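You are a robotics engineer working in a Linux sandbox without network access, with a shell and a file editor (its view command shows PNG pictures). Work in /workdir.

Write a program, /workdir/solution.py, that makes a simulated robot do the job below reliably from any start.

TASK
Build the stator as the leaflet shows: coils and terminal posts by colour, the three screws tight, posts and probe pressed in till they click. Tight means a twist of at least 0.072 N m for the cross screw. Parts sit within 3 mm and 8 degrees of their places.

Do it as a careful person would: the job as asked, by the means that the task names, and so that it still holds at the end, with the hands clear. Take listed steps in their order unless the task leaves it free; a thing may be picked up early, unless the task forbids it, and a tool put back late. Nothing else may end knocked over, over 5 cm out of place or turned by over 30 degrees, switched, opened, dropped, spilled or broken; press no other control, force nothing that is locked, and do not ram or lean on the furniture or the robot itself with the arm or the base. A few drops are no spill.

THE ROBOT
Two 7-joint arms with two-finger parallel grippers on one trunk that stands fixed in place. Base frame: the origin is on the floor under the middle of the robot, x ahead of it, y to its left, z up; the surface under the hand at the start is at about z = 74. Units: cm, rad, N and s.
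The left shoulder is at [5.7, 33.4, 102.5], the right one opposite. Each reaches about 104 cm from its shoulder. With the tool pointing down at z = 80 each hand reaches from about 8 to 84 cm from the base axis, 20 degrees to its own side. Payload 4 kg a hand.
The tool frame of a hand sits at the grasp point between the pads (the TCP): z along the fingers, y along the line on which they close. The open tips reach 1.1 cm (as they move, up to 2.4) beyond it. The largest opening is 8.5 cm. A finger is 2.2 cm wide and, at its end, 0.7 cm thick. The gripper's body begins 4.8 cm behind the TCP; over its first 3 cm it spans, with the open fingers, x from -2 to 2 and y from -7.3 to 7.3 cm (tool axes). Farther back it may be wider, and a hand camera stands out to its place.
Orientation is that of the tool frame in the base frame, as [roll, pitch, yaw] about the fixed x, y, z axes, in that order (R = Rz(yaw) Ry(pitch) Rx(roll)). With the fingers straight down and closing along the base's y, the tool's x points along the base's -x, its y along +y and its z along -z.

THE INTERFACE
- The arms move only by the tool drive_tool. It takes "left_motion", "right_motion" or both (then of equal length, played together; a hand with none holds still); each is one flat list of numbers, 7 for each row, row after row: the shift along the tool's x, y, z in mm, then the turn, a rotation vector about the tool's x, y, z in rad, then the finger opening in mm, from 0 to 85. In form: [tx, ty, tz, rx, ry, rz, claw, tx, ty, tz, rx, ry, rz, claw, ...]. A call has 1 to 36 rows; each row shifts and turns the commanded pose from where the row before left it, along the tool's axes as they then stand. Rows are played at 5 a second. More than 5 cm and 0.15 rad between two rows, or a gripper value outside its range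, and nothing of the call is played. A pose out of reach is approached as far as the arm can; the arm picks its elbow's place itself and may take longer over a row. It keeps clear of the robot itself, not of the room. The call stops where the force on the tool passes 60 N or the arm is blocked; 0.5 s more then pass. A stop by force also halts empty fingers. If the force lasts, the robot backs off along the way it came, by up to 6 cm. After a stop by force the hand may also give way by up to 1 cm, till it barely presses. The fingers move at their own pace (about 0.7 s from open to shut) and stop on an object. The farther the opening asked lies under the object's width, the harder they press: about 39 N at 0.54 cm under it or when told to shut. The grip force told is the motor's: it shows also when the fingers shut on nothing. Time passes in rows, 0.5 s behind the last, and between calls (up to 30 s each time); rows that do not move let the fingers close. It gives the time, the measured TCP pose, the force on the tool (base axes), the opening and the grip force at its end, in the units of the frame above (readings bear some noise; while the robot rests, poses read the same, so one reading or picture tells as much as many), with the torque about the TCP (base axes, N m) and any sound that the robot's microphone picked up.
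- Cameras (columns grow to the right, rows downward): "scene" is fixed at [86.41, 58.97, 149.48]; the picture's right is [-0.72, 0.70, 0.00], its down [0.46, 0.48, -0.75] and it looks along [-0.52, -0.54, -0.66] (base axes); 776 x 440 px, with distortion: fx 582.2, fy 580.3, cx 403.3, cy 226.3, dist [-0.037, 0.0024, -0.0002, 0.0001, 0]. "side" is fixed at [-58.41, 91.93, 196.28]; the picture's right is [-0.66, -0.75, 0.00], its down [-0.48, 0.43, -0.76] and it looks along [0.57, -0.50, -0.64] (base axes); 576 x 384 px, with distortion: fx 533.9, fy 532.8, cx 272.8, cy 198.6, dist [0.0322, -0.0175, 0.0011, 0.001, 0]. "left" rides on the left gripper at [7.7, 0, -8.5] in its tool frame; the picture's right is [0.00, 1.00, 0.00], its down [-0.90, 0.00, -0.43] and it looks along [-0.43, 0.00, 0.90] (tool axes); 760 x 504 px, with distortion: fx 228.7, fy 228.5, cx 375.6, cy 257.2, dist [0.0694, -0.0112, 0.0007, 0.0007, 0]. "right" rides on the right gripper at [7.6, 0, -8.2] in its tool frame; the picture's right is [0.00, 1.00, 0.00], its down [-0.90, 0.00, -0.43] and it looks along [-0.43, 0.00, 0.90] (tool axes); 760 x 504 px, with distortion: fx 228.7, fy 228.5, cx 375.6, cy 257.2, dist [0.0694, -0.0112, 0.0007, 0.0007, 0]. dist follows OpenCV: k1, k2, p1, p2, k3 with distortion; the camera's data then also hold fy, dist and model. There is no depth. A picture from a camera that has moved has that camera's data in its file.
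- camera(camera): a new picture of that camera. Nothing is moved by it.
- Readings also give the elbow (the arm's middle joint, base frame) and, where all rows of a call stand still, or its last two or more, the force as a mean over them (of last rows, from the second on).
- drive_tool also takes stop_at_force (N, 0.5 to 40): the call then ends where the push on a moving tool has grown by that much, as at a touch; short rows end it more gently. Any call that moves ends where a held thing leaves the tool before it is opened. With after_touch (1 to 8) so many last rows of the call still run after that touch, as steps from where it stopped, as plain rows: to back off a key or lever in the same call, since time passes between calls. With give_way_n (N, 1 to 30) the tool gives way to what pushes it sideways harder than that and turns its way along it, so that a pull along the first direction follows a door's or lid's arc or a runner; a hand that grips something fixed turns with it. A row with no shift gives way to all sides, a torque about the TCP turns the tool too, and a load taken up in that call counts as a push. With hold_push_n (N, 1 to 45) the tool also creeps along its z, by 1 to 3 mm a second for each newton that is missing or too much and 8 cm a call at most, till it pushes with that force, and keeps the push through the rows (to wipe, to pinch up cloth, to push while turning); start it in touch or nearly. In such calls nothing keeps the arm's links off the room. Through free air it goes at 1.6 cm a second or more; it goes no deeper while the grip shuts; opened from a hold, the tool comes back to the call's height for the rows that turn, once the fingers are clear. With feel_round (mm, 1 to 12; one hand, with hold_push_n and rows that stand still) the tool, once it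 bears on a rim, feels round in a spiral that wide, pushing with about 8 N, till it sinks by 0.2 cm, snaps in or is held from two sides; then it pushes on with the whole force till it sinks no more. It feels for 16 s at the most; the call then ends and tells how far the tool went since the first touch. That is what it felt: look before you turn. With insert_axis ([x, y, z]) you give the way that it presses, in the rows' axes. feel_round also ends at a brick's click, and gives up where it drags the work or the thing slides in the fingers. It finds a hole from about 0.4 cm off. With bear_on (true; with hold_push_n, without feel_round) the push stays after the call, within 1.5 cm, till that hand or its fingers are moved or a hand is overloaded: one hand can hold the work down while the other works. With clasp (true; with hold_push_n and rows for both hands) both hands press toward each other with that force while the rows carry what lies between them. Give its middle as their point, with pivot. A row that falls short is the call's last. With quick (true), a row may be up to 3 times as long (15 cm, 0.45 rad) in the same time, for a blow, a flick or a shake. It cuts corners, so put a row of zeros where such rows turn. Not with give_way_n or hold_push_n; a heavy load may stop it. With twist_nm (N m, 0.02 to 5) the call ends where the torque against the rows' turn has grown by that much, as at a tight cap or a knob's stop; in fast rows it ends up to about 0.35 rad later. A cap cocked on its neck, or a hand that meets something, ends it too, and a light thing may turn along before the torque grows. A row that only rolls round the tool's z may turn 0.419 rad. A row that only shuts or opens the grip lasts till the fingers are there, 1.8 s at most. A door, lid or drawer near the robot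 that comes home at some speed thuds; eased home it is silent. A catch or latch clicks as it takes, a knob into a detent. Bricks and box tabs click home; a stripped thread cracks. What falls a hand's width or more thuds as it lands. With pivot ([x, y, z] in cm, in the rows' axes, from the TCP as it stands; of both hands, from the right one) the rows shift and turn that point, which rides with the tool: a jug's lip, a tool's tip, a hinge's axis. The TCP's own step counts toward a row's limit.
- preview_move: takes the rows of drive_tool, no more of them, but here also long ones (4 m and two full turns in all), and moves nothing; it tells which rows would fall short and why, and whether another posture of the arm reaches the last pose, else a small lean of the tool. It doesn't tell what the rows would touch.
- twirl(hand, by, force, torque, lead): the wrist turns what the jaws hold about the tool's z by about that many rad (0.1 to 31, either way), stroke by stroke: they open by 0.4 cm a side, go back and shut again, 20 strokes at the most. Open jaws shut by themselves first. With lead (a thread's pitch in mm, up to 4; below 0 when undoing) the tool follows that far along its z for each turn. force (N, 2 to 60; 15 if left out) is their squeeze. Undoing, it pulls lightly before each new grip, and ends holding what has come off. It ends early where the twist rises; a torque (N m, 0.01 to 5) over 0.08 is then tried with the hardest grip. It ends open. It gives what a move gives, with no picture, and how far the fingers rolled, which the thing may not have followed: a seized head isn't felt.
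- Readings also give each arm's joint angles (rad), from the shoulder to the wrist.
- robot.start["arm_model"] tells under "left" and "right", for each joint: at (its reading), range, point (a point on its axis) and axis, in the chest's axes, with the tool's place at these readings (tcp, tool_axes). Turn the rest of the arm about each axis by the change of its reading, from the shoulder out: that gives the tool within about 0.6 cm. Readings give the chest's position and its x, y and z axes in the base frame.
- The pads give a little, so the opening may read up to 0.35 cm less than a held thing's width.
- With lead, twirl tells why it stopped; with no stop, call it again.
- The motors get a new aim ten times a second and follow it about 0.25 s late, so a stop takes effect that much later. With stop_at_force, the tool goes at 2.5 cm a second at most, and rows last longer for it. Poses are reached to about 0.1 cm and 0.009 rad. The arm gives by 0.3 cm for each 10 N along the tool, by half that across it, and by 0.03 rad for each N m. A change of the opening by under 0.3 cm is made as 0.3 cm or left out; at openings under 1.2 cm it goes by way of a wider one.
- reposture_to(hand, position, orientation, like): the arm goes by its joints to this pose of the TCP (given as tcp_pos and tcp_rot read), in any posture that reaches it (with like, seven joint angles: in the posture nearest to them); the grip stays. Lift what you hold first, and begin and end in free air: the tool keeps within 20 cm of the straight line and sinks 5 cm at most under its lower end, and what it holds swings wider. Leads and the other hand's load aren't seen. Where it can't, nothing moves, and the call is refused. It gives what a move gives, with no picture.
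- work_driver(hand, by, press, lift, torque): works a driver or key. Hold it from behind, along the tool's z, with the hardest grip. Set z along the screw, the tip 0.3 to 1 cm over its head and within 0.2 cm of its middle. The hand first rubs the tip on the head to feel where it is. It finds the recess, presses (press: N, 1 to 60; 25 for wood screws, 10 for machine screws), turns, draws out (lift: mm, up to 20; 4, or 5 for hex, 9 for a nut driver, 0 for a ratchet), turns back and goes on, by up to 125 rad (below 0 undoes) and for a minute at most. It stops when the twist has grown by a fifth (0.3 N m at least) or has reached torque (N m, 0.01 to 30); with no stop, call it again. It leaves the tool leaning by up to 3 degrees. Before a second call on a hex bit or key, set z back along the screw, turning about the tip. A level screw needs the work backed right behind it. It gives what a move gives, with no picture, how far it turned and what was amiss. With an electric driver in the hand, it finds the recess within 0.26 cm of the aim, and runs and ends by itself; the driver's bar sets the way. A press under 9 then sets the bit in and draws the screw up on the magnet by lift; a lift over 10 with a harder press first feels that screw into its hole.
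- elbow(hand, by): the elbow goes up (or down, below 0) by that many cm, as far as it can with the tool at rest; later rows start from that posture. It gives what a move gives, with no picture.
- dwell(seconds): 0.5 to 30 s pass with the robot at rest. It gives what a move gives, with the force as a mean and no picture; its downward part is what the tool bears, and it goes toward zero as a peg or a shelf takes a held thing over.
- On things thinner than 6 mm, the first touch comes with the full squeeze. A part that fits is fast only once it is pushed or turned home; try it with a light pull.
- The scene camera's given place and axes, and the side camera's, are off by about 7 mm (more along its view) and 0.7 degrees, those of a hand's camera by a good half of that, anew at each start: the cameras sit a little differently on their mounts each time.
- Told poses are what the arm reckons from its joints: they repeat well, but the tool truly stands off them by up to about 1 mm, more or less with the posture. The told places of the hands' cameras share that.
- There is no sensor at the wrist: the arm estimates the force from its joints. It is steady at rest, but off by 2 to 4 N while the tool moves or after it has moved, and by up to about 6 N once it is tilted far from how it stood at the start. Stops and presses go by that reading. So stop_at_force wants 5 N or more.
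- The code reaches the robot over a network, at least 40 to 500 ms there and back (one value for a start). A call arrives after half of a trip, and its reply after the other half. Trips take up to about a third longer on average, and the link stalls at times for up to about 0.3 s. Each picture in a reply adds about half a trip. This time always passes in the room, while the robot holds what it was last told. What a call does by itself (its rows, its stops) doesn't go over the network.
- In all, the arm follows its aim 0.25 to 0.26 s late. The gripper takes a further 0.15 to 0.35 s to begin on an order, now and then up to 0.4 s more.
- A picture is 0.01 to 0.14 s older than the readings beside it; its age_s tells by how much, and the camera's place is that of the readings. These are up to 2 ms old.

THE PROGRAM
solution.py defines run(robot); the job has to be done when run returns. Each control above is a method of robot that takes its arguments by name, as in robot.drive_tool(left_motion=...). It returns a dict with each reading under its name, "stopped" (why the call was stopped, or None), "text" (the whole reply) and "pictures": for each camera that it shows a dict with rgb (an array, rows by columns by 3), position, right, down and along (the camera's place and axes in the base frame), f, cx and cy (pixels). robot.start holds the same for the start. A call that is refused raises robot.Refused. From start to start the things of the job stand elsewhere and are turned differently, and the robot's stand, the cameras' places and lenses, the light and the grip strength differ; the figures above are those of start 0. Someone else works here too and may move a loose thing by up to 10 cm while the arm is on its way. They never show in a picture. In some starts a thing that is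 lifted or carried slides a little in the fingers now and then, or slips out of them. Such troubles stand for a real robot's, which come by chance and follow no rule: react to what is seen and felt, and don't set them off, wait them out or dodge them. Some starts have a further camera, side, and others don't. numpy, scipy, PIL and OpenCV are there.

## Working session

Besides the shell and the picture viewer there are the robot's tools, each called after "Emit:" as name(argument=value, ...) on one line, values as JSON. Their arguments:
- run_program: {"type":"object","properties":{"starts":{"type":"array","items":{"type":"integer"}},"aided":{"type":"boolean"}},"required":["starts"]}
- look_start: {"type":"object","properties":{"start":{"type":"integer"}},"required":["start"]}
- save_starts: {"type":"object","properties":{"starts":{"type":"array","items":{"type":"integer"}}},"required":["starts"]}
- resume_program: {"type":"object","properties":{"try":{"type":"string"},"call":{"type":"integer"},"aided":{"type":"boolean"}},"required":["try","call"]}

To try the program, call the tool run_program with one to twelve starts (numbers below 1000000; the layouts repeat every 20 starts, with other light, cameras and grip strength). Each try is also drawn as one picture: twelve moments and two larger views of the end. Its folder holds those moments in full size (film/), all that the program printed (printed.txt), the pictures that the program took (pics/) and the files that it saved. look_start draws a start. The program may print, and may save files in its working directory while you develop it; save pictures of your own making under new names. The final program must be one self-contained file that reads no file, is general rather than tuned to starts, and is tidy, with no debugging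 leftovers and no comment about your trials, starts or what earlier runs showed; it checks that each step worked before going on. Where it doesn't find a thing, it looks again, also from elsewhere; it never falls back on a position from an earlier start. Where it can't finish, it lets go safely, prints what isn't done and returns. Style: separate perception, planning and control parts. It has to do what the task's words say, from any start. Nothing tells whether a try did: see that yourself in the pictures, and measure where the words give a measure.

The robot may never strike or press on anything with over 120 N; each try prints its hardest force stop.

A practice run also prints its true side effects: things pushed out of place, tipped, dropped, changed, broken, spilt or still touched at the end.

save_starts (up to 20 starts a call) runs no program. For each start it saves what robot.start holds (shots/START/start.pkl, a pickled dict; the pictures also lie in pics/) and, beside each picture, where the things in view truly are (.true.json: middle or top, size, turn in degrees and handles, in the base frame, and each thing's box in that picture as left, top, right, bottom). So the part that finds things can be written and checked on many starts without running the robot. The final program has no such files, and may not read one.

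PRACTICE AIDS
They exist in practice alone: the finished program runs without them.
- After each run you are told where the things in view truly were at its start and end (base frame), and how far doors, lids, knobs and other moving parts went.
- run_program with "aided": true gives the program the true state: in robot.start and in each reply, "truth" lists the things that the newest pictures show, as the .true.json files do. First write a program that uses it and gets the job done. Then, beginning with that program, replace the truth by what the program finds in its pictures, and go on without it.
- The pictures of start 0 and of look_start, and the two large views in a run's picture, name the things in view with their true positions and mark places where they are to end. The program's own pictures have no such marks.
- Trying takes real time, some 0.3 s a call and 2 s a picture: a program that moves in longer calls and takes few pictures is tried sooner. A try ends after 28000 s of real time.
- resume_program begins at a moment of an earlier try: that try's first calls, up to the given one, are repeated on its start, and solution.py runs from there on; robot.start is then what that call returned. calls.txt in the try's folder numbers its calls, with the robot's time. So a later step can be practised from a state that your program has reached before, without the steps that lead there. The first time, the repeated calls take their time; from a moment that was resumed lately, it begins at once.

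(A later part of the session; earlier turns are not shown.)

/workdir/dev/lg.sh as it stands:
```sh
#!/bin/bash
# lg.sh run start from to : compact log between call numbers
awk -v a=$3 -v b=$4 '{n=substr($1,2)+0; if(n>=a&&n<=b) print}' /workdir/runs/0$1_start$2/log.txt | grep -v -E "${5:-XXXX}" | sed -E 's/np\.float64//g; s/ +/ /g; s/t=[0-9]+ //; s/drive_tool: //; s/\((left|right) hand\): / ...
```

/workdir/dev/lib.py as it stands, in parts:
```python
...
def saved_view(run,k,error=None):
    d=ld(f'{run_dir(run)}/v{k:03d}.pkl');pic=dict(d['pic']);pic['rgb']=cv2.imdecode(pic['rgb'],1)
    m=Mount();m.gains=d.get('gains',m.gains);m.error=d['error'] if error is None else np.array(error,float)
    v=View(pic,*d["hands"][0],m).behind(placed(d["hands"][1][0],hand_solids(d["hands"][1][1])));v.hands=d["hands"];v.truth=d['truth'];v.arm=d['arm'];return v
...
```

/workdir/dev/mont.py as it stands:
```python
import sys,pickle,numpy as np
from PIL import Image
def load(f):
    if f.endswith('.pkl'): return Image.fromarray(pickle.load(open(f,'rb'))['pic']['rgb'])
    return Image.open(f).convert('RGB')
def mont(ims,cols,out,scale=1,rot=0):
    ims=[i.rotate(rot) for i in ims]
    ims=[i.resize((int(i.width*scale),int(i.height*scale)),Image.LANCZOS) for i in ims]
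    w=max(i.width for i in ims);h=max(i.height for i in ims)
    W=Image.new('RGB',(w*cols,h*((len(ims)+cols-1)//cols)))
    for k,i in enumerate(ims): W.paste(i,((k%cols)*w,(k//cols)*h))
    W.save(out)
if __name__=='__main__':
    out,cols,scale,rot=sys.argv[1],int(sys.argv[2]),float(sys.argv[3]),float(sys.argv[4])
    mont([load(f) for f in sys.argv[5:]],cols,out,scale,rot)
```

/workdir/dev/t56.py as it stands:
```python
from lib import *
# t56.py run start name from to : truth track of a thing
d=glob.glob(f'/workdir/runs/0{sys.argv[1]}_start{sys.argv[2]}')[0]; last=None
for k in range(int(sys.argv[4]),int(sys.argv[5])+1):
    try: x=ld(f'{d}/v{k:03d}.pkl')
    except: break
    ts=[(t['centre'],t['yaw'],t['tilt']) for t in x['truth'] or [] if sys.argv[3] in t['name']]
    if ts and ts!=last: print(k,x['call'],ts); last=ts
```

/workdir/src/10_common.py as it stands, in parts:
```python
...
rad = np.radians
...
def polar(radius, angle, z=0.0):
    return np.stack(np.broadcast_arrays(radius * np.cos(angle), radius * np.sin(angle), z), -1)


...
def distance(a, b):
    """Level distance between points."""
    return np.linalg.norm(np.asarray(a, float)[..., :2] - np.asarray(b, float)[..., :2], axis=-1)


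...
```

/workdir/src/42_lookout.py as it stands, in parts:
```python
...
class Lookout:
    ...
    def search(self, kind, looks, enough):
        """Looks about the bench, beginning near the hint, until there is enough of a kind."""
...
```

```bash
cd /workdir; W=190 dev/lg.sh 43 58 226 545 "searched|housing \["; cd dev; python t56.py 43 58 "cross screw" 36 95 | cut -c1-250
```

```text
[226 v39] seated 0.83 [-0.02 0.07 -0.06] [-0.2 -0.13 -0.1 ]
[226 v39] truth connection ring [-0.01 0.86 0.91] tilt 0
[226 v39] CHECKPOINT next: screw 1
[230 v40] pick screw right [ 58.04 -32.47 74.35] 0.89 [0.35 0.03 0.42 1.21] 0
[234 v40] stopped in row 10 the force on the tool changed by as much as was asked | 
[235 v40] gripped True -0.08 0.4 [-0.3 -0.8 -1.1]
[246 v40] taker gap 0.89 False [-2.5 -1.4 -0.1] [-2. 0.3 -1.2]
[253 v41] truth cross screw [0.04 0.05 0.04] tilt 1
[256 v41] stopped in row 15 the force on the tool changed by as much as was asked | 
[256 v41] inserted [-0.02 0.04 0.11] [-2.1 0.7 -1.4]
[264 v41] head at screw -0.71 [-1.1 2.7 -2.5] 0.71
[264 v41] SETBACK screw 1 the screw has got away
[273 v44] pick screw right [ 70.91 -13.8 74.36] 0.7 [0.44 0.03 0.42 1.19] 0
[279 v44] stopped in row 11 the force on the tool changed by as much as was asked | 
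[280 v44] gripped True -0.09 0.36 [-0.2 -0.7 0.2]
[283 v44] LOST in reposture_to screw [53.61 17.83 75.96] [0.0, 0.0]
[283 v44] SETBACK screw 1 the screw has got away
[292 v47] pick screw left [52.1 17.04 74.35] 0.72 [0.23 0.08 0.42 1.21] 0
[296 v47] stopped in row 10 the force on the tool changed by as much as was asked | 
[297 v47] gripped True -0.08 0.4 [-1.8 0.9 -1.1]
[306 v47] taker gap 0.89 False [-0.1 -0.2 -1.4] [-3. 1.1 -2.5]
[312 v48] truth cross screw [-0.01 0. -0.08] tilt 1
[316 v48] stopped in row 15 the force on the tool changed by as much as was asked | 
[316 v48] inserted [-0.01 0.07 -0.03] [-0.6 0.2 -0.3]
[324 v48] stopped in row 15 the force on the tool changed by as much as was asked | 
[324 v48] head at screw -0.06 [ 0.1 -1.1 -0.5] 0.71
[325 v48] CHECKPOINT next: screw 2
[329 v49] pick screw left [ 45.79 -10.18 74.35] 0.83 [0.31 0.13 0.42 1.21] 0
[335 v49] stopped in row 10 the force on the tool changed by as much as was asked | 
[336 v49] gripped True -0.07 0.4 [-0.7 0. -1.9]
[338 v49] reposture_to REFUSED it found no way there; n left [ 0.48 1.25 -0.06 0.7 -1.1 0.96 1.11] [ 0.88 1.02 -0.1 1.02 0.1 1.11 2.55] [-0.32 0.02 0.15 1.83 -0.01 1.29 -1.1 ]
[348 v49] taker gap 0.89 False [-0.5 0.9 -1.4] [ 2.6 0.7 -1.9]
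[353 v50] truth cross screw [-0.06 -0.02 -0.05] tilt 1
[357 v50] stopped in row 16 the force on the tool changed by as much as was asked | 
[357 v50] inserted [-0.02 0.01 -0.07] [ 0.4 -0.4 -1.1]
[364 v50] stopped in row 15 the force on the tool changed by as much as was asked | 
[364 v50] head at screw -0.1 [ 0.2 -0.6 0.5] 0.71
[365 v50] CHECKPOINT next: screw 3
[369 v51] pick screw right [ 69.25 -29.1 74.35] 0.77 [0.12 0.23 0.42 1.3 ] 0
[374 v51] stopped in row 11 the force on the tool changed by as much as was asked | 
[375 v51] gripped True -0.1 0.4 [ 0.3 -1.1 -0.5]
[376 v51] LOST in drive_tool screw [ 69.26 -29.16 77.15] [1.58, 0.0]
[376 v51] SETBACK screw 3 the screw has got away
[384 v54] pick screw right [ 68.75 -28.35 74.35] 0.78 [0.1 0.04 0.42 1.3 ] 0
[390 v54] stopped in row 10 the force on the tool changed by as much as was asked | 
[391 v54] gripped True -0.08 0.4 [ 0.3 -0.8 -1. ]
[393 v54] reposture_to REFUSED it found no way there; n right [-0.13 0.99 -0.41 1.82 -1.68 1.06 -1.42] [-0.33 0.02 0.15 1.83 -0.01 1.29 -0.3 ] [ 0.67 1.17 -0.03 0.56 0.03 1.41 0.5 ]
[393 v54] reposture_to REFUSED it found no way there; n right [ 0.27 1.08 -0.22 1.19 -0.83 1.23 -0.46] [-0.33 0.02 0.15 1.83 -0.01 1.29 -0.3 ] [ 0.67 1.17 -0.03 0.56 0.03 1.41 0.5 ]
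[403 v54] taker gap 0.89 False [-0.3 1.4 0.3] [-2.6 1.2 -1.5]
[408 v54] LOST in reposture_to screw [57.98 -3.88 84.29] [0.0, 1.58]
[415 v54] head at screw -0.68 [-2.8 1.2 0.7] 0.71
[415 v54] SETBACK screw 3 the screw has got away
[494 v86] NOT THERE screw [ 65.79 -58.73 74.36]
[499 v88] pick screw right [ 65.87 -58.64 74.36] 0.71 [0.4 0.04 2.06 3.4 ] 0
[503 v88] stopped in row 10 the force on the tool changed by as much as was asked | 
[505 v88] gripped False -0.09 0.99 [-0.7 -1.2 0.4]
[511 v89] pick screw right [ 66.32 -68.31 75.02] 0.67 [11.13 2.6 2.06 3.4 ] 1
[516 v91] pick screw right [ 67.58 -67.89 74.36] 0.84 [3.24 2.87 0.86 0. ] 2
[519 v92] pick screw right [ 67.6 -67.96 74.36] 0.83 [0.12 0.03 0.42 1.21] 3
[525 v92] stopped in row 10 the force on the tool changed by as much as was asked | 
[526 v92] gripped True -0.1 0.56 [-0.3 -0.2 -1.7]
[530 v92] None | heard: thud
[536 v92] HANDOVER FAILED None 1.35
[538 v92] SETBACK screw 3 the handover failed
36 207 [([70.8, -13.9, 74.3], -48.0, 81), ([58.1, -32.4, 74.3], -112.0, 81), ([69.2, -29.1, 74.3], -39.0, 81)]
37 210 [([70.8, -13.9, 74.3], -48.0, 81), ([58.1, -32.4, 74.3], -112.0, 81), ([69.2, -29.1, 74.3], -39.0, 81), ([46.4, -46.2, 75.5], -8.0, 0)]
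38 219 [([70.8, -13.9, 74.3], -48.0, 81), ([58.1, -32.4, 74.3], -112.0, 81), ([69.2, -29.1, 74.3], -39.0, 81)]
40 230 [([70.8, -13.9, 74.3], -48.0, 81), ([58.1, -32.4, 74.3], -112.0, 81), ([69.2, -29.1, 74.3], -39.0, 81), ([46.4, -46.2, 75.5], -8.0, 0)]
41 253 [([70.8, -13.9, 74.3], -48.0, 81), ([52.4, -13.1, 84.4], -122.0, 1), ([69.2, -29.1, 74.3], -39.0, 81), ([46.4, -46.2, 75.5], -8.0, 0)]
42 267 [([70.8, -13.9, 74.3], -48.0, 81), ([45.7, -10.2, 74.3], 103.0, 81), ([69.2, -29.1, 74.3], -39.0, 81), ([46.4, -46.2, 75.5], -8.0, 0)]
44 273 [([70.8, -13.9, 74.3], -48.0, 81), ([45.7, -10.2, 74.3], 103.0, 81), ([69.2, -29.1, 74.3], -39.0, 81)]
45 286 [([52.2, 17.1, 74.3], 43.0, 81), ([45.7, -10.2, 74.3], 103.0, 81), ([69.2, -29.1, 74.3], -39.0, 81)]
47 292 [([52.2, 17.1, 74.3], 43.0, 81), ([45.7, -10.2, 74.3], 103.0, 81), ([69.2, -29.1, 74.3], -39.0, 81), ([46.4, -46.2, 75.5], -8.0, 0)]
48 312 [([52.3, -13.1, 84.3], 103.0, 1), ([45.7, -10.2, 74.3], 103.0, 81), ([69.2, -29.1, 74.3], -39.0, 81)]
49 329 [([52.3, -13.0, 81.2], 101.0, 0), ([45.7, -10.2, 74.3], 103.0, 81), ([69.2, -29.1, 74.3], -39.0, 81), ([46.4, -46.2, 75.5], -8.0, 0)]
50 353 [([52.3, -13.0, 81.2], 101.0, 0), ([62.2, -13.8, 84.2], 99.0, 1), ([69.2, -29.1, 74.3], -39.0, 81)]
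51 369 [([52.3, -13.0, 81.2], 101.0, 0), ([62.2, -13.8, 81.2], 98.0, 0), ([69.2, -29.1, 74.3], -39.0, 81), ([46.4, -46.2, 75.5], -8.0, 0)]
52 379 [([52.3, -13.0, 81.2], 101.0, 0), ([62.2, -13.8, 81.2], 98.0, 0), ([68.7, -28.3, 74.3], -52.0, 81), ([46.4, -46.2, 75.5], -8.0, 0)]
53 381 [([52.3, -13.0, 81.2], 101.0, 0), ([62.2, -13.8, 81.2], 98.0, 0), ([68.7, -28.3, 74.3], -52.0, 81)]
54 384 [([52.3, -13.0, 81.2], 101.0, 0), ([62.2, -13.8, 81.2], 98.0, 0), ([68.7, -28.3, 74.3], -52.0, 81), ([46.4, -46.2, 75.5], -8.0, 0)]
55 418 [([52.3, -13.0, 81.2], 101.0, 0), ([62.2, -13.8, 81.2], 98.0, 0), ([51.6, 4.0, 94.8], -141.0, 35), ([46.4, -46.2, 75.5], -8.0, 0)]
56 421 [([52.3, -13.0, 81.2], 101.0, 0), ([62.2, -13.8, 81.2], 98.0, 0), ([33.3, 47.0, 107.9], -80.0, 35)]
57 423 [([52.3, -13.0, 81.2], 101.0, 0), ([62.2, -13.8, 81.2], 98.0, 0), ([33.3, 47.0, 107.9], -79.0, 35)]
60 429 [([52.3, -13.0, 81.2], 101.0, 0), ([62.2, -13.8, 81.2], 98.0, 0), ([33.3, 47.0, 107.9], -78.0, 36)]
61 432 [([52.3, -13.0, 81.2], 101.0, 0), ([62.2, -13.8, 81.2], 98.0, 0), ([63.9, 16.3, 94.9], -108.0, 36)]
62 434 [([52.3, -13.0, 81.2], 101.0, 0), ([62.2, -13.8, 81.2], 98.0, 0), ([37.7, -18.0, 94.9], -18.0, 36), ([46.4, -46.2, 75.5], -8.0, 0)]
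63 436 [([52.3, -13.0, 81.2], 101.0, 0), ([62.2, -13.8, 81.2], 98.0, 0), ([53.5, -12.3, 96.9], -48.0, 36), ([46.4, -46.2, 75.5], -8.0, 0)]
64 439 [([52.3, -13.0, 81.2], 101.0, 0), ([62.2, -13.8, 81.2], 98.0, 0), ([34.0, 46.3, 107.9], 12.0, 36), ([46.4, -46.2, 75.5], -8.0, 0)]
65 441 [([52.3, -13.0, 81.2], 101.0, 0), ([62.2, -13.8, 81.2], 98.0, 0), ([34.0, 46.3, 107.9], 12.0, 36)]
68 448 [([52.3, -13.0, 81.2], 101.0, 0), ([62.2, -13.8, 81.2], 98.0, 0), ([73.1, 12.9, 93.4], -47.0, 27)]
69 451 [([52.3, -13.0, 81.2], 101.0, 0), ([62.2, -13.8, 81.2], 98.0, 0), ([34.0, 46.3, 107.8], 12.0, 36), ([46.4, -46.2, 75.5], -8.0, 0)]
70 454 [([52.3, -13.0, 81.2], 101.0, 0), ([62.2, -13.8, 81.2], 98.0, 0), ([54.0, 32.6, 94.9], -168.0, 36), ([46.4, -46.2, 75.5], -8.0, 0)]
71 456 [([52.3, -13.0, 81.2], 101.0, 0), ([62.2, -13.8, 81.2], 98.0, 0), ([65.7, 32.0, 94.8], -138.0, 36), ([46.4, -46.2, 75.5], -8.0, 0)]
72 459 [([52.3, -13.0, 81.2], 101.0, 0), ([62.2, -13.8, 81.2], 98.0, 0), ([33.5, 47.5, 107.9], -123.0, 36)]
73 462 [([52.3, -13.0, 81.2], 101.0, 0), ([62.2, -13.8, 81.2], 98.0, 0), ([40.0, 32.6, 94.8], -168.0, 36), ([46.4, -46.2, 75.5], -8.0, 0)]
74 465 [([52.3, -13.0, 81.2], 101.0, 0), ([62.2, -13.8, 81.2], 98.0, 0), ([33.6, 47.5, 107.9], -123.0, 36), ([46.4, -46.2, 75.5], -8.0, 0)]
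76 470 [([52.3, -13.0, 81.2], 101.0, 0), ([62.2, -13.8, 81.2], 98.0, 0), ([76.9, 33.0, 94.1], -167.0, 38), ([46.4, -46.2, 75.5], -8.0, 0)]
77 473 [([52.3, -13.0, 81.2], 101.0, 0), ([62.2, -13.8, 81.2], 98.0, 0), ([33.5, 47.4, 107.8], -123.0, 36), ([46.4, -46.2, 75.5], -8.0, 0)]
79 478 [([52.3, -13.0, 81.2], 101.0, 0), ([62.2, -13.8, 81.2], 98.0, 0), ([54.0, 46.6, 94.9], -168.0, 36), ([46.4, -46.2, 75.5], -8.0, 0)]
80 480 [([52.3, -13.0, 81.2], 101.0, 0), ([62.2, -13.8, 81.2], 98.0, 0), ([65.7, 46.0, 94.8], -138.0, 36), ([46.4, -46.2, 75.5], -8.0, 0)]
81 482 [([52.3, -13.0, 81.2], 101.0, 0), ([62.2, -13.8, 81.2], 98.0, 0), ([37.7, 37.9, 94.9], -18.0, 36), ([46.4, -46.2, 75.5], -8.0, 0)]
82 484 [([52.3, -13.0, 81.2], 101.0, 0), ([62.2, -13.8, 81.2], 98.0, 0), ([54.0, 4.6, 94.8], -168.0, 37), ([46.4, -46.2, 75.5], -8.0, 0)]
83 486 [([52.3, -13.0, 81.2], 101.0, 0), ([62.2, -13.8, 81.2], 98.0, 0), ([74.6, 45.4, 93.7], -136.0, 33), ([46.4, -46.2, 75.5], -8.0, 0)]
84 489 [([52.3, -13.0, 81.2], 101.0, 0), ([62.2, -13.8, 81.2], 98.0, 0), ([33.6, 47.4, 107.9], -123.0, 37), ([46.4, -46.2, 75.5], -8.0, 0)]
87 496 [([52.3, -13.0, 81.2], 101.0, 0), ([62.2, -13.8, 81.2], 98.0, 0), ([33.6, 47.4, 107.9], -123.0, 37)]
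88 499 [([52.3, -13.0, 81.2], 101.0, 0), ([62.2, -13.8, 81.2], 98.0, 0), ([33.6, 47.4, 107.9], -123.0, 37), ([46.4, -46.2, 75.5], -8.0, 0)]
91 516 [([52.3, -13.0, 81.2], 101.0, 0), ([62.2, -13.8, 81.2], 98.0, 0), ([33.6, 47.4, 107.9], -123.0, 37)]
93 551 [([52.3, -13.0, 81.2], 101.0, 0), ([62.2, -13.8, 81.2], 98.0, 0), ([55.7, 25.0, 74.3], 21.0, 81)]
94 555 [([52.3, -13.0, 81.2], 101.0, 0), ([62.2, -13.8, 81.2], 98.0, 0), ([55.7, 25.0, 74.3], 21.0, 81), ([46.4, -46.2, 75.5], -8.0, 0)]
95 585 [([52.3, -13.0, 81.2], 101.0, 0), ([62.2, -13.8, 81.2], 98.0, 0), ([55.7, 25.0, 74.3], 21.0, 81)]
```

```bash
cd /workdir; W=190 dev/lg.sh 43 42 600 665 "searched|housing \["; echo; W=190 dev/lg.sh 43 50 395 700 "searched|housing \[|truth|aim|work_driver|bit " | grep -v -E "post|probe|pushed|inserted|taker gap 1"
```

```text
[600 v68] stopped in row 11 the force on the tool changed by as much as was asked | 
[601 v68] gripped True -0.01 0.6 [-2.7 0.7 -0.3]
[611 v68] taker gap 1.28 False [ 0.3 -1.2 -1.9] [ 1.8 0.6 -2.4]
[618 v69] truth temperature probe [-0.08 -0.09 -0.15] tilt 1
[621 v69] stopped in row 8 the force on the tool changed by as much as was asked | 
[621 v69] inserted [0.06 0.01 2.52] [ 0.4 -1.1 -0.8]
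[622 v69] None | the left tool went since the first touch: [0.34, 0.08, -0.48]
[622 v69] felt [0.41 0.07 2.03] [-1.7 2.7 6.9]
[624 v70] truth temperature probe [-0.14 -0.16 0.45] tilt 5
[628 v70] stopped in row 10 the force on the tool changed by as much as was asked | 
[628 v70] inserted [0.01 0.04 2.02] [0. 0.5 0.8]
[629 v70] None | the left tool went since the first touch: [0.09, -0.44, -0.4]
[629 v70] felt [ 0.1 -0.42 1.61] [-2.1 3.5 5.4]
[635 v70] stopped in row 8 the force on the tool changed by as much as was asked | 
[635 v70] head at probe 2.34 [ 0.2 -0.9 -1.6] 0.71
[636 v70] pushed 20 [62.13 17.8 87.2 ] [-1.1 -1.8 20. ]
[637 v70] pushed 28 [62.38 17.43 87.07] [ 1.8 -3. 27.3]
[638 v70] pushed 36 [62.67 17.39 86.91] [ 1.4 -0.7 36.8]
[639 v70] pushed 45 [62.99 17.6 86.74] [ 3.9 2.5 44.3]
[640 v70] SETBACK probe the probe didn't click
[649 v71] head at probe -0.85 [ 0.2 0.7 -0.5] 0.73
[649 v71] SETBACK probe the probe has got away

[399 v49] stopped in row 5 the force on the tool changed by as much as was asked | 
[399 v49] put down 0.84 [42.04 1.01 76.01]
[410 v50] stopped in row 9 the force on the tool changed by as much as was asked | 
[411 v50] gripped True -0.09 0.47 [2.1 2. 0.2]
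[429 v51] stopped in row 15 the force on the tool changed by as much as was asked | 
[435 v51] stopped in row 13 the force on the tool changed by as much as was asked | 
[437 v51] None | heard: snap
[446 v52] stopped in row 10 the force on the tool changed by as much as was asked | 
[447 v52] gripped True -0.11 0.47 [ 1.7 -0.1 -0.8]
[463 v53] stopped in row 9 the force on the tool changed by as much as was asked | 
[464 v53] None | the left tool went since the first touch: [0.11, -0.13, -0.07]
[464 v53] felt [ 0.12 -0.18 0.15] [-5.9 5.4 7. ]
[472 v53] stopped in row 13 the force on the tool changed by as much as was asked | 
[473 v53] None | heard: snap
[491 v57] stopped in row 11 the force on the tool changed by as much as was asked | 
[492 v57] gripped True -0.09 0.47 [1.4 1.3 0.4]
[508 v58] stopped in row 9 the force on the tool changed by as much as was asked | 
[509 v58] stopped in row 3 it sank and bears again, or is held from two sides | the left tool went since the first touch: [-0.15, 0.03, 0.02]
[509 v58] felt [-0.15 -0.01 0.2 ] [ 0.7 0.3 -0.5]
[515 v58] stopped in row 12 the force on the tool changed by as much as was asked | 
[516 v58] None | heard: snap
[525 v59] stopped in row 10 the force on the tool changed by as much as was asked | 
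[526 v59] gripped True -0.09 0.6 [ 0.7 -1.2 1.2]
[546 v60] stopped in row 14 the force on the tool changed by as much as was asked | 
[547 v60] None | the left tool went since the first touch: [-0.06, 0.13, -0.5]
[547 v60] felt [0.02 0.15 0.5 ] [-0.6 -1.9 7.9]
[553 v60] stopped in row 20 the force on the tool changed by as much as was asked | 
[554 v60] None | heard: snap
[555 v60] CHECKPOINT next: putting the screwdriver back
[558 v61] driver home 38.07 1.31
[562 v62] pick screwdriver right [42.11 1.04 75.19] 0.77 [0.11 0. 2.72 0. ] 0
[568 v62] stopped in row 10 the force on the tool changed by as much as was asked | 
[569 v62] gripped True -0.08 2.52 [-0.9 2.1 3.4]
[573 v62] stopped in row 12 the force on the tool changed by as much as was asked | 
[573 v62] put down 0.09 [42.09 1.03 75.27]
[578 v63] driver home 37.97 1.28
[581 v64] pick screwdriver right [41.99 0.92 75.13] 0.77 [0.12 0. 2.72 0. ] 0
[587 v64] stopped in row 10 the force on the tool changed by as much as was asked | 
[588 v64] gripped True -0.03 2.55 [-0.6 1.8 3.8]
[594 v64] stopped in row 12 the force on the tool changed by as much as was asked | 
[594 v64] put down 0.07 [41.97 0.99 75.25]
[599 v65] driver home 38.07 1.29
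[602 v66] pick screwdriver right [41.92 0.97 75.13] 0.79 [0.2 0.01 2.72 0. ] 0
[606 v66] stopped in row 9 the force on the tool changed by as much as was asked | 
[607 v66] gripped True -0.04 2.55 [0.9 0.4 4.5]
[613 v66] stopped in row 11 the force on the tool changed by as much as was asked | 
[613 v66] put down 0.05 [42.03 0.98 75.23]
[618 v67] driver home 38.05 1.32
[621 v68] pick screwdriver right [41.93 1.06 75.14] 0.77 [0.1 0.01 2.72 0. ] 0
[625 v68] stopped in row 10 the force on the tool changed by as much as was asked | 
[626 v68] gripped True -0.04 2.55 [0.3 0.9 4. ]
[630 v68] stopped in row 11 the force on the tool changed by as much as was asked | 
[630 v68] put down 0.07 [42.03 0.95 75.26]
[635 v69] driver home 37.98 1.28
[638 v70] pick screwdriver right [42. 0.9 75.12] 0.74 [0.12 0. 2.72 0. ] 0
[642 v70] stopped in row 10 the force on the tool changed by as much as was asked | 
[643 v70] gripped True -0.02 2.55 [1.1 1.7 5.1]
[647 v70] stopped in row 11 the force on the tool changed by as much as was asked | 
[647 v70] put down 0.07 [42. 1. 75.25]
[652 v71] driver home 38.11 1.31
[655 v72] pick screwdriver right [41.9 1.02 75.13] 0.77 [0.17 0.01 2.72 0. ] 0
[661 v72] stopped in row 10 the force on the tool changed by as much as was asked | 
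[662 v72] gripped True -0.03 2.55 [0.8 1.2 3.6]
[666 v72] stopped in row 11 the force on the tool changed by as much as was asked | 
[666 v72] put down 0.08 [42.09 1.01 75.27]
[669 v72] SETBACK putting the screwdriver back the screwdriver isn't back in its place
[674 v74] driver home 38.05 1.3
[677 v75] pick screwdriver right [41.94 1.01 75.13] 0.78 [0.23 0. 2.72 0. ] 0
[683 v75] stopped in row 7 the force on the tool changed by as much as was asked | 
[684 v75] gripped True -0.04 2.6 [ 1.2 -0.7 3.3]
[690 v75] stopped in row 11 the force on the tool changed by as much as was asked | 
[690 v75] put down 0.08 [42. 0.99 75.26]
[695 v76] driver home 38.1 1.3
[698 v77] pick screwdriver right [41.94 1.04 75.13] 0.78 [0.11 0. 2.72 0. ] 0
```

```bash
cd /workdir; for p in "42 280 296" "47 270 286" "51 190 204" "33 264 276" "45 350 362" "52 498 508" "49 245 275"; do set -- $p; echo "== $1"; W=260 dev/lg.sh 43 $1 $2 $3 "housing \["; done; sed -n 286,292p runs/043_start42/calls.txt | cut -c1-400
```

```text
== 42
[282 v42] pick screw right [63.76 0.38 74.36] 0.76 [0.04 0.22 0.42 1.29] 0
[286 v42] stopped in row 11 the force on the tool changed by as much as was asked | 
[287 v42] gripped True -0.01 0.4 [-3.6 0.8 0.5]
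[289 v42] reposture_to REFUSED it found no way there; n right [-0.23 1.31 -0.17 1.24 -0.91 1.63 2.57] [-0.53 0.03 -0.06 1.82 0. 1.29 -2.68] [ 0.41 0.96 -0.05 1.14 -0.13 1.27 -0.94]
[290 v42] LOST in reposture_to screw [50.11 -7.15 76.45] [1.6, 0.0]
[290 v42] SETBACK screw 3 the screw has got away
[293 v43] searched screw [ 54. -14. 74.03] [(array([51.1 , -7.62, 74.36]), (0.83))]
== 47
[270 v41] pick screw left [60.38 -6.19 74.34] 0.81 [0.25 0.01 0.42 1.23] 0
[276 v41] stopped in row 9 the force on the tool changed by as much as was asked | 
[277 v41] gripped True -0.04 0.35 [0.5 1.4 1.2]
[279 v41] reposture_to REFUSED it found no way there; n left [ 0.37 1.24 -0.05 0.96 -1.18 1.39 -0.32] [ 0.8 1.07 -0.03 0.9 0.03 1.18 1.94] [-0.37 0.03 0.1 1.82 -0. 1.3 2.04]
[280 v41] LOST in reposture_to screw [ 45.37 -15.26 76.49] [0.0, 0.0]
[280 v41] SETBACK screw 3 the screw has got away
[283 v42] searched screw [ 40. -14. 74.01] [(array([ 45.04, -15.92, 74.34]), (0.78))]
== 51
[190 v36] pick screw right [ 47.17 -38.83 74.34] 0.78 [0.13 0.18 0.42 1.28] 0
[194 v36] stopped in row 9 the force on the tool changed by as much as was asked | 
[195 v36] gripped True -0.09 0.38 [-0.3 0. 1.9]
[197 v36] reposture_to REFUSED it found no way there; n right [ 0.45 1.27 -0.01 1.33 -1.53 1.4 2.6 ] [-0.35 0.02 0.12 1.82 -0. 1.3 -1.88] [ 0.06 0.55 0.12 1.94 -0.39 0.71 -0.63]
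[198 v36] LOST in reposture_to screw [48.36 -9.41 78.36] [3.33, 0.0]
[198 v36] SETBACK screw 1 the screw has got away
[201 v37] searched screw [ 54. -14. 74.01] [(array([ 58.09, -25.99, 74.34]), (0.84)), (array([ 47.69, -10.3 , 74.34]), (0.85)), (array([ 55.64, -53.28, 74.33]), (0.73))]
== 33
[269 v41] stopped in row 9 the force on the tool changed by as much as was asked | 
[270 v41] gripped True -0.08 0.4 [0.1 2.8 4.8]
[271 v41] LOST in drive_tool screw [ 40.87 -25.98 77.28] [0.0, 0.0]
[271 v41] SETBACK screw 3 the screw has got away
[274 v42] searched screw [ 40. -28. 74.02] [(array([ 40.77, -25.66, 74.35]), (0.81))]
== 45
[351 v56] pick screw left [47.98 -5.11 74.33] 0.78 [0.26 0.26 0.42 1.2 ] 0
[355 v56] stopped in row 10 the force on the tool changed by as much as was asked | 
[356 v56] gripped True -0.1 0.36 [-0.2 -1. 2. ]
[358 v56] LOST in reposture_to screw [ 54.08 -18.57 78.69] [0.0, 1.99]
[358 v56] SETBACK screw 3 the screw has got away
[361 v57] searched screw [ 54. -14. 73.99] [(array([ 53.71, -20.02, 74.33]), (0.81))]
== 52
[501 v58] stopped in row 10 the force on the tool changed by as much as was asked | 
[502 v58] gripped True -0.08 0.47 [0.3 0.7 0.2]
[505 v58] LOST in reposture_to yellow post [ 52.21 -44.42 80.5 ] [0.0, 0.0]
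[505 v58] SETBACK yellow post the yellow post has got away
[508 v59] searched yellow post [ 54. -42. 74.] [(array([ 48.14, -47.06, 74.7 ]), (0.81))]
== 49
[251 v39] taker gap 0.87 False [ 1.2 -0.4 -0.2] [ 1.8 0.2 -0.9]
[256 v40] truth cross screw [-0.05 0.05 0.52] tilt 1
[259 v40] stopped in row 16 the force on the tool changed by as much as was asked | 
[259 v40] inserted [ 0.06 0.08 -0.18] [0.8 1.1 0.5]
[266 v40] head at screw -0.66 [ 0.8 1.3 -0.2] 0.71
[266 v40] SETBACK screw 2 the screw has got away
[269 v41] searched screw [54. 0. 74.04] [(array([ 56.1 , -18.48, 74.33]), (0.98)), (array([ 46.32, -10.24, 74.37]), (0.84))]
[274 v43] pick screw left [46.47 -9.94 74.37] 0.84 [0.34 0.01 0.42 1.29] 0
286 652.9 s drive_tool
287 654.5 s drive_tool
288 655.8 s drive_tool
289 662.2 s reposture_to
290 666.8 s reposture_to
291 668.1 s drive_tool
292 670.6 s reposture_to
```

```bash
cd /workdir; for r in 035 036 038 041 043; do for d in runs/${r}_start*; do python - $d <<'EOF'
import sys,re
L=open(sys.argv[1]+'/log.txt').read().splitlines(); out=[]
for i,l in enumerate(L):
    m=re.search(r't=(\d+).*LOST in (\S+) (.*?) \[(.*?)\]',l)
    if m and not any('TEST DROP' in x for x in L[max(0,i-3):i]): out.append(f"{m[3].split()[-1][:5]}{'D' if 'driver' in m[3] else ''}@{m[1]}/{m[2][0]}z{float(m[4].split()[2]):.0f}")
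    if re.search(r'head at screw -0\.[6-9]',l): out.append('NOHEAD')
if out: print(sys.argv[1][5:],' '.join(out))
EOF
done; done
```

```text
035_start0 NOHEAD
035_start16 NOHEAD
035_start18 ring@373/dz80 screwD@1051/rz94
035_start19 NOHEAD screw@606/dz91 NOHEAD
035_start5 screw@443/rz102
035_start7 screw@489/dz82 NOHEAD
036_start14 screw@304/rz82
036_start15 ring@151/dz82 screwD@832/rz100
036_start4 NOHEAD NOHEAD screwD@2636/rz93
036_start8 screwD@1016/rz89
036_start9 screw@311/rz92
038_start22 coil@484/rz94 coil@514/rz90
038_start24 coil@434/dz85 coil@518/rz93 screw@721/rz87
038_start25 coil@326/rz91 coil@438/dz84 coil@510/dz82 coil@691/rz82 probe@2252/rz87
038_start28 coil@206/dz85 coil@397/rz86 screw@637/rz97 screwD@1138/rz98 screwD@1464/rz88 screwD@1637/rz100 post@2216/dz83
038_start29 coil@265/dz79 coil@653/rz87
038_start31 screw@625/dz82
041_start37 screwD@1287/rz95 screwD@2158/rz89 post@2237/dz77
041_start40 coil@314/rz86 coil@433/dz79 screw@777/rz87
041_start41 coil@297/dz85
041_start43 coil@162/dz79 coil@347/rz87 coil@420/rz83 coil@463/dz84 coil@500/rz85 screw@1000/dz82 screw@1122/dz82 screwD@1629/rz90
043_start33 screw@592/dz77
043_start42 screw@662/rz76
043_start44 screwD@974/dz87 post@1836/rz78 post@2066/rz78
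043_start45 coil@186/rz80 screw@871/rz79 post@2236/rz78
043_start47 screw@625/rz76
043_start49 NOHEAD
043_start51 screw@433/rz78
043_start52 post@1731/rz80
043_start58 coil@278/rz84 NOHEAD screw@638/rz76 screw@851/dz77 screw@929/rz84 NOHEAD
```

```bash
cd /workdir/dev; grep -n "^SCREW = " ../tmp/src_before42/10_common.py; cat > t68.py <<'EOF'
from lib import *
import re
# per screw/post pick: true position of the part along its axis against the believed one, and the outcome
for d in sorted(glob.glob('/workdir/runs/0%s_start*'%sys.argv[1])):
    out=[];L=open(d+'/log.txt').read().splitlines()
    for i,l in enumerate(L):
        m=re.search(r'v(\d+)\] pick (screw|\w+ post) (\S+) \[(.*?)\] (\S+) \[(.*?)\]',l)
        if not m or sys.argv[2] not in m[2]: continue
        v=saved_view(d,int(m[1])); p=np.array(m[4].split(),float)
        ts=[t for t in v.truth or [] if t['name'].split()[-1]==m[2].split()[-1] and distance(t['centre'],p)<1.5]
        if not ts or p[2]>75: continue
        t=ts[0]; e=np.array(t['centre'])-p; ax=polar(1,rad(t['yaw']))
        nxt=[]
        for x in L[i+1:i+12]:
            if '] pick ' in x: break
            nxt.append(x)
        nxt=' '.join(nxt); g=re.search(r'gripped (\S+) (\S+) (\S+) \[(.*?)\]',nxt); h=re.search(r'taker gap (\S+)|HANDOVER FAILED \S+ (\S+)|(LOST)',nxt)
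        out.append(f"{m[3][0]} ax{e@ax:+.2f} sd{np.cross(ax,e)[2]:+.2f}" + (f" h{g[2]} g{g[3]} f{g[4].split()[2]}" if g else '') + (f" T{h[1]}" if h and h[1] else " LOST" if h and h[3] else f" FAIL{h[2]}" if h else ''))
    print(d[-7:],' | '.join(out[:7]))
EOF
python t68.py 43 screw; python t68.py 43 post
```

```text
235:SCREW = Peg("screw", ((0, 1.6, 0.21, "steel"), (1.6, 2.0, 0.43, "steel")), 0.05, 1.5, 0.335, rad(9))
start33 r ax-0.01 sd+0.06 h-0.06 g0.0 f8.8 | r ax-0.04 sd+0.08 h-0.08 g0.36 f1.9 T0.88 | r ax+0.05 sd+0.03 h-0.08 g0.4 f4.8 LOST | r ax-0.06 sd+0.04 h-0.08 g0.4 f2.7 T0.88
start42 r ax+0.01 sd+0.08 h0.02 g0.4 f1.7 T0.88 | l ax+0.18 sd-0.07 h-0.17 g0.4 f-0.5 T0.88 | r ax-0.04 sd-0.03 h-0.01 g0.4 f0.5 LOST | r ax+0.02 sd+0.01 h-0.02 g0.4 f0.7 T0.88
start44 r ax+0.10 sd-0.19 h-0.07 g0.38 f2.4 T0.9 | r ax+0.09 sd-0.06 h-0.06 g0.38 f1.1 T0.9 | l ax+0.05 sd+0.08 h-0.06 g0.38 f-0.2 T0.9
start45 r ax-0.08 sd-0.08 h-0.08 g0.36 f2.7 T0.88 | l ax+0.05 sd-0.06 | l ax+0.10 sd-0.14 h-0.11 g0.0 f0.7 | l ax-0.01 sd+0.10 | l ax+0.03 sd+0.09 h-0.07 g0.88 f-0.2 | l ax-0.02 sd+0.10 h-0.08 g0.4 f0.5 T0.92 | r ax-0.04 sd-0.03 h-0.14 g0.92 f4.7
start46 r ax-0.14 sd+0.11 h-0.03 g0.4 f-0.7 T0.92 | r ax+0.10 sd+0.10 h-0.04 g0.88 f0. | r ax+0.09 sd+0.10 h-0.03 g0.4 f0. T0.88
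start47 r ax-0.05 sd+0.29 h-0.11 g0.35 f-1.2 T0.89 | l ax-0.06 sd-0.09 h-0.04 g0.41 f0.5 T0.89 | l ax+0.03 sd-0.08 h-0.04 g0.35 f1.2 LOST | r ax+0.07 sd+0.11 h-0.1 g0.0 f1.2 | r ax+0.10 sd+0.01 | r ax-0.03 sd-0.04 h-0.1 g0.41 f-0.5 T0.89
start48 r ax-0.07 sd-0.01 h-0.09 g0.36 f0.8 T0.88 | r ax+0.02 sd+0.05 h-0.09 g0.36 f3.1 T0.88 | l ax-0.05 sd+0.12 h-0.05 g0.4 f2.8 T0.88
start49 r ax-0.03 sd-0.04 h-0.07 g0.36 f-0.4 T0.87 | r ax-0.01 sd+0.03 h-0.07 g0.0 f6.4 | r ax-0.13 sd-0.45 h-0.07 g0.36 f2. T0.87 | l ax+0.07 sd-0.03 h-0.08 g0.36 f0.8 T0.93 | r ax+0.08 sd-0.06 h-0.04 g2.04 f2.7 | r ax+0.04 sd-0.01 h-0.06 g0.39 f0.4 T0.87
start50 r ax+0.01 sd+0.07 h-0.09 g0.4 f0.6 T0.93 | r ax+0.08 sd+0.18 h-0.11 g0.4 f-1.7 T0.93 | l ax+0.03 sd+0.03 h-0.07 g0.35 f-0.2 T0.93
start51 r ax+0.11 sd+0.08 h-0.09 g0.38 f1.9 LOST | r ax+0.07 sd+0.07 h0.62 g1.47 f2.6 | r ax-0.02 sd+0.06 h-0.07 g0.38 f1. T0.9 | r ax-0.04 sd-0.01 h-0.06 g0.9 f1.8 | l ax-0.07 sd+0.13 h-0.08 g0.35 f1.1 T0.9
start52 r ax+0.07 sd+0.05 h-0.09 g0.4 f0.7 T0.87 | r ax-0.08 sd-0.36 h-0.09 g0.4 f0.2 T0.87 | r ax-0.01 sd+0.12 h-0.07 g0.4 f0.4 T0.87
start58 r ax-0.09 sd+0.03 h-0.08 g0.4 f-1.1 T0.89 | r ax+0.00 sd-0.15 h-0.09 g0.36 f0.2 LOST | l ax+0.11 sd-0.02 h-0.08 g0.4 f-1.1 T0.89 | l ax+0.00 sd+0.09 h-0.07 g0.4 f-1.9 T0.89 | r ax-0.04 sd-0.03 h-0.1 g0.4 f-0.5 LOST | r ax-0.07 sd-0.01 h-0.08 g0.4 f-1. T0.89
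start33 r ax-0.08 sd-0.01 h-0.09 g0.48 f3.9 T1.36 | r ax-0.06 sd-0.00 h-0.09 g0.48 f3.3 T1.4 | r ax-0.04 sd-0.01 | r ax+0.07 sd+0.01 h-0.09 g0.48 f3.4 T1.4
start42 r ax-0.09 sd-0.04 h-0.03 g0.48 f0.2 T1.4 | r ax+0.06 sd+0.10 h-0.02 g0.48 f-1.2 T1.4 | r ax+0.07 sd+0.06 | r ax+0.11 sd+0.01 | r ax+0.10 sd+0.04 h-0.02 g1.4 f-0.9 | r ax+0.03 sd-0.07 h-0.02 g0.48 f-0.8 T1.36
start44 r ax+0.00 sd-0.15 | r ax+0.01 sd-0.13 h-0.06 g0.48 f0.3 LOST | r ax+0.11 sd-0.11 h-0.06 g1.41 f1.6 | r ax-0.14 sd+0.01 h-0.07 g0.48 f-1. T1.34 | r ax-0.00 sd-0.07 h-0.05 g0.48 f-0.1 T1.34 | r ax-0.06 sd-0.09 h-0.1 g0.48 f-1. LOST | l ax-0.04 sd+0.03
start45 r ax+0.07 sd-0.05 | r ax+0.05 sd-0.02 h-0.05 g0.48 f1.6 T1.41 | r ax+0.05 sd-0.05 | r ax+0.07 sd-0.04 h-0.12 g0.48 f0.3 T1.41 | r ax+0.10 sd-0.11 | r ax+0.05 sd-0.13 h-0.09 g0.48 f1.4 LOST | r ax+0.03 sd+0.04 h-0.09 g0.48 f0.3 T1.36
start46 r ax+0.00 sd+0.12 h-0.03 g0.48 f-0.6 T1.4 | r ax-0.10 sd-0.17 h-0.06 g0.48 f-2.1 T1.4 | r ax+0.09 sd+0.11 | r ax+0.14 sd+0.13 h-0.05 g0.48 f-2.3 T1.4
start47 r ax+0.01 sd-0.00 h-0.09 g0.49 f-0.3 T1.4 | r ax-0.11 sd+0.01 h-0.08 g1.4 f-0.9 | r ax-0.07 sd+0.05 h-0.09 g0.49 f-1.4 T1.35 | r ax+0.08 sd+0.01 | r ax+0.11 sd+0.00 h-0.13 g0.49 f-1.4 T1.4
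start48 r ax+0.05 sd+0.01 h-0.08 g0.48 f1. T1.4 | r ax-0.01 sd+0.04 h-0.09 g0.48 f0.5 T1.4 | r ax+0.05 sd+0.00 | r ax-0.01 sd-0.00 | r ax+0.08 sd+0.02 h-0.1 g0.88 f0.5 | r ax-0.06 sd+0.09 h-0.09 g0.84 f-0.2 | r ax-0.04 sd+0.00 h-0.08 g0.48 f-0.2 T1.36
start49 r ax+0.10 sd-0.00 | r ax+0.08 sd-0.03 h-0.07 g0.48 f0.4 T1.41 | r ax+0.03 sd+0.01 h-0.06 g0.48 f1.3 T1.41 | r ax-0.04 sd-0.03 | r ax+0.09 sd-0.04 h-0.04 g0.48 f1.2 T1.41
start50 r ax-0.01 sd+0.03 h-0.09 g0.47 f0.2 T1.4 | r ax-0.05 sd+0.01 h-0.11 g0.47 f-0.8 T1.4 | r ax-0.00 sd-0.06 | r ax+0.00 sd-0.06 | r ax+0.00 sd-0.05 | r ax+0.03 sd-0.05 h-0.09 g0.47 f0.4 T1.4
start51 r ax+0.04 sd+0.07 | r ax+0.10 sd+0.08 h-0.06 g0.48 f1. T1.41 | r ax+0.11 sd+0.05 | r ax+0.11 sd+0.05 h-0.07 g0.48 f1.2 T1.41 | r ax+0.10 sd+0.08 | r ax+0.08 sd+0.08 h-0.09 g0.48 f1. T1.41
start52 r ax+0.01 sd-0.07 h-0.11 g0.47 f0.1 T1.4 | r ax-0.01 sd+0.05 h-0.08 g0.47 f0.2 LOST | r ax+0.07 sd+0.00 | r ax+0.07 sd+0.02 h-0.06 g0.47 f-0.7 T1.4
start58 
```

```bash
cd /workdir/dev; python t68.py 41 screw | cut -c1-330; python t68.py 38 screw | cut -c1-330; grep -n "def pads_outline" -A22 ../src/22_shapes.py
```

```text
start32 
start33 r ax-0.00 sd+0.08 h-0.36 g0.36 f2.2 T0.92 | l ax-0.03 sd+0.05 h-0.36 g2.04 f2.1 | r ax-0.05 sd+0.03 h-0.36 g0.4 f3.1 T0.88
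start34 l ax+0.06 sd-0.04 h-0.1 g0.35 f-0.3 T0.86 | l ax-0.01 sd+0.11 h-0.1 g0.39 f0.1 T0.9 | r ax+0.01 sd+0.00 h-0.14 g0.0 f7.3 | r ax-0.11 sd+0.02 h-0.12 g0.39 f-0.1 T0.9
start35 r ax+0.06 sd+0.16 h-0.05 g0.41 f-0.2 T0.89 | r ax+0.02 sd-0.11 h-0.02 g0.36 f1. T0.89 | r ax+0.08 sd+0.07 h-0.04 g0.41 f-0.3 LOST | r ax-0.04 sd+0.09 h-0.04 g0.41 f0.8 T0.89 | r ax+0.05 sd+0.03 h-0.06 g0.41 f0.1 T0.89
start36 
start37 r ax+0.18 sd+0.06 h0.03 g0.4 f-0.5 T0.88 | r ax-0.02 sd-0.07 h0.02 g0.4 f-1.8 T0.88 | r ax-0.10 sd-0.07 h0.06 g0.4 f1.1 T0.88
start38 r ax-0.04 sd-0.07 h-0.13 g0.4 f0.8 LOST | l ax-0.12 sd-0.12 h-0.11 g0.4 f1.8 T0.87 | r ax+0.06 sd-0.08 h-0.15 g0.4 f2.1 T0.87 | r ax+0.15 sd+0.08 h-0.17 g0.4 f-0.4 T0.91
start39 r ax+0.21 sd-0.12 h-0.04 g0.36 f0.3 T0.84 | r ax-0.13 sd-0.08 h-0.04 g0.39 f1.8 T0.87 | l ax-0.13 sd+0.06 h-0.04 g0.36 f-0.5 T0.87
start40 r ax+0.06 sd-0.07 h-0.17 g0.39 f-1.6 T0.88 | r ax+0.10 sd+0.08 h-0.14 g0.39 f-1.4 T0.91 | r ax-0.09 sd-0.01 h-0.13 g0.39 f-0.4 LOST | l ax-0.00 sd-0.16 h-0.21 g0.39 f2.8 T0.88 | r ax-0.01 sd+0.09 h-0.18 g0.88 f-1.8 | l ax+0.08 sd+0.14 h-0.18 g0.39 f-0.7 T0.88
start41 r ax+0.00 sd+0.08 h-0.19 g0.38 f1. T0.9 | r ax+0.06 sd+0.01 h-0.21 g0.38 f1.5 T0.9 | r ax+0.03 sd+0.11 h-0.16 g0.38 f1.7 T0.9
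start42 r ax+0.05 sd+0.11 h-0.08 g0.4 f-0.1 LOST | r ax-0.00 sd+0.18 h-0.09 g0.4 f0.6 FAIL0.0 | r ax-0.08 sd+0.06 h-0.09 g0.4 f0.6 FAIL0.0 | r ax-0.04 sd+0.12 h-0.1 g0.4 f0.9 FAIL0.0 | r ax-0.07 sd+0.14 h-0.08 g0.4 f0.7 FAIL0.0 | r ax-0.07 sd+0.12 h-0.11 g0.4 f2.7 FAIL0.0 | r ax-0.03 sd+0.06 h-0.09 g0.4 f-0.2 FAIL0.0
start43 l ax-0.06 sd+0.11 | r ax-0.07 sd+0.01 h-0.13 g0.4 f1.4 T0.92 | l ax-0.13 sd+0.09 h-0.08 g0.4 f1.4 LOST | l ax+0.04 sd+0.08 h-0.09 g0.36 f0.6 T0.88
start20 l ax-0.09 sd+0.07 h-0.07 g0.4 f-0.8 T0.88 | r ax+0.02 sd+0.03 h-0.09 g0.4 f0.6 T0.88 | r ax+0.02 sd-0.05 h-0.07 g0.4 f0.4 T0.88
start21 r ax-0.04 sd+0.10 h-0.05 g0.41 f2.2 T0.89 | r ax+0.06 sd+0.07 h-0.05 g0.41 f1.3 T0.89 | r ax+0.09 sd+0.04 h-0.03 g0.41 f0.7 T0.89
start22 
start23 r ax+0.04 sd-0.02 h-0.25 g0.36 f0.9 T0.89 | r ax+0.01 sd+0.05 h-0.27 g0.4 f0.4 T0.92 | r ax+0.15 sd-0.10 h-0.24 g0.36 f1.4 T0.82
start24 r ax+0.17 sd-0.24 h-0.11 g0.0 f9.8 | r ax+0.09 sd-0.15 | r ax+0.03 sd-0.20 h-0.07 g0.34 f0.9 LOST | l ax-0.15 sd-0.03 | l ax+0.06 sd+0.05 h-0.12 g0.87 f3.1 | l ax+0.13 sd+0.30 h-0.11 g0.42 f0.1 T0.87 | r ax-0.00 sd-0.08 h-0.07 g0.0 f3.
start25 l ax-0.02 sd+0.12 h-0.1 g0.4 f1.1 T0.88 | r ax+0.02 sd-0.15 h-0.13 g0.4 f-1.1 T0.88 | r ax+0.11 sd-0.07 h-0.18 g0.92 f-1.5 | r ax-0.00 sd+0.01 h-0.13 g0.36 f-1.8 T0.88
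start26 r ax-0.05 sd-0.03 h-0.12 g0.39 f7.8 T0.87 | r ax+0.02 sd-0.01 h-0.15 g0.87 f1.4 | r ax+0.12 sd-0.07 h-0.14 g0.39 f2.4 T0.87
start27 r ax-0.02 sd+0.04 h-0.13 g0.4 f0.9 T0.89 | r ax-0.08 sd-0.03 h-0.14 g0.4 f0.6 T0.89 | l ax-0.05 sd+0.12 h-0.19 g0.4 f3.9 T0.92
start28 r ax-0.02 sd-0.05 h-0.04 g0.39 f2.2 FAIL0.0 | r ax+0.10 sd-0.08 h-0.02 g0.39 f2.1 T0.9 | r ax-0.16 sd-0.01 h-0.02 g0.39 f2.8 T0.9 | r ax-0.02 sd+0.09 h-0.01 g0.39 f2.9 T0.94 | r ax-0.02 sd+0.08 h-0.02 g0.39 f1.8 | r ax+0.08 sd+0.16 h-0.07 g0.39 f1.5 T0.9
start29 
start30 
start31 r ax+0.11 sd+0.34 h-0.2 g0.4 f1.2 T0.88 | r ax+0.01 sd+0.01 h-0.17 g0.4 f1.3 T0.88
171:def pads_outline(gap):
172-    tip, half = fingertip(gap), gap / 2 + 0.03
173-    corners = [((1.1, half + 0.12, tip - 0.373), (1.1, half + 0.55, tip - 0.373), 4),
174-               ((1.1, half + 0.637, tip - 0.6), (1.1, half + 0.637, tip - 1.15), 5),
175-               ((-0.6, half, tip), (0.6, half, tip), 6),
176-               ((-1.11, half, tip - 3.5), (-1.11, half, tip - 0.8), 14)]
177-    mirror = np.array([1, -1, 1])
178-    edges = joined([line("dark", last, first, count) for first, last, count in corners]
179-                   + [line("dark", mirror * first, mirror * last, count) for first, last, count in corners])
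180-    return lambda eye: edges
181-
182-
183-def grid(xs, ys, z):
184-    return np.array([(x, y, z) for x in xs for y in ys], float)
185-
186-
187-def circle(radius, count, z):
188-    return polar(radius, np.arange(count) * 2 * np.pi / count, z)
189-
190-
191-def around(centres, radius, count=4):
192-    return (np.reshape(centres, (-1, 1, 3)) + circle(radius, count, 0)).reshape(-1, 3)
193-
```

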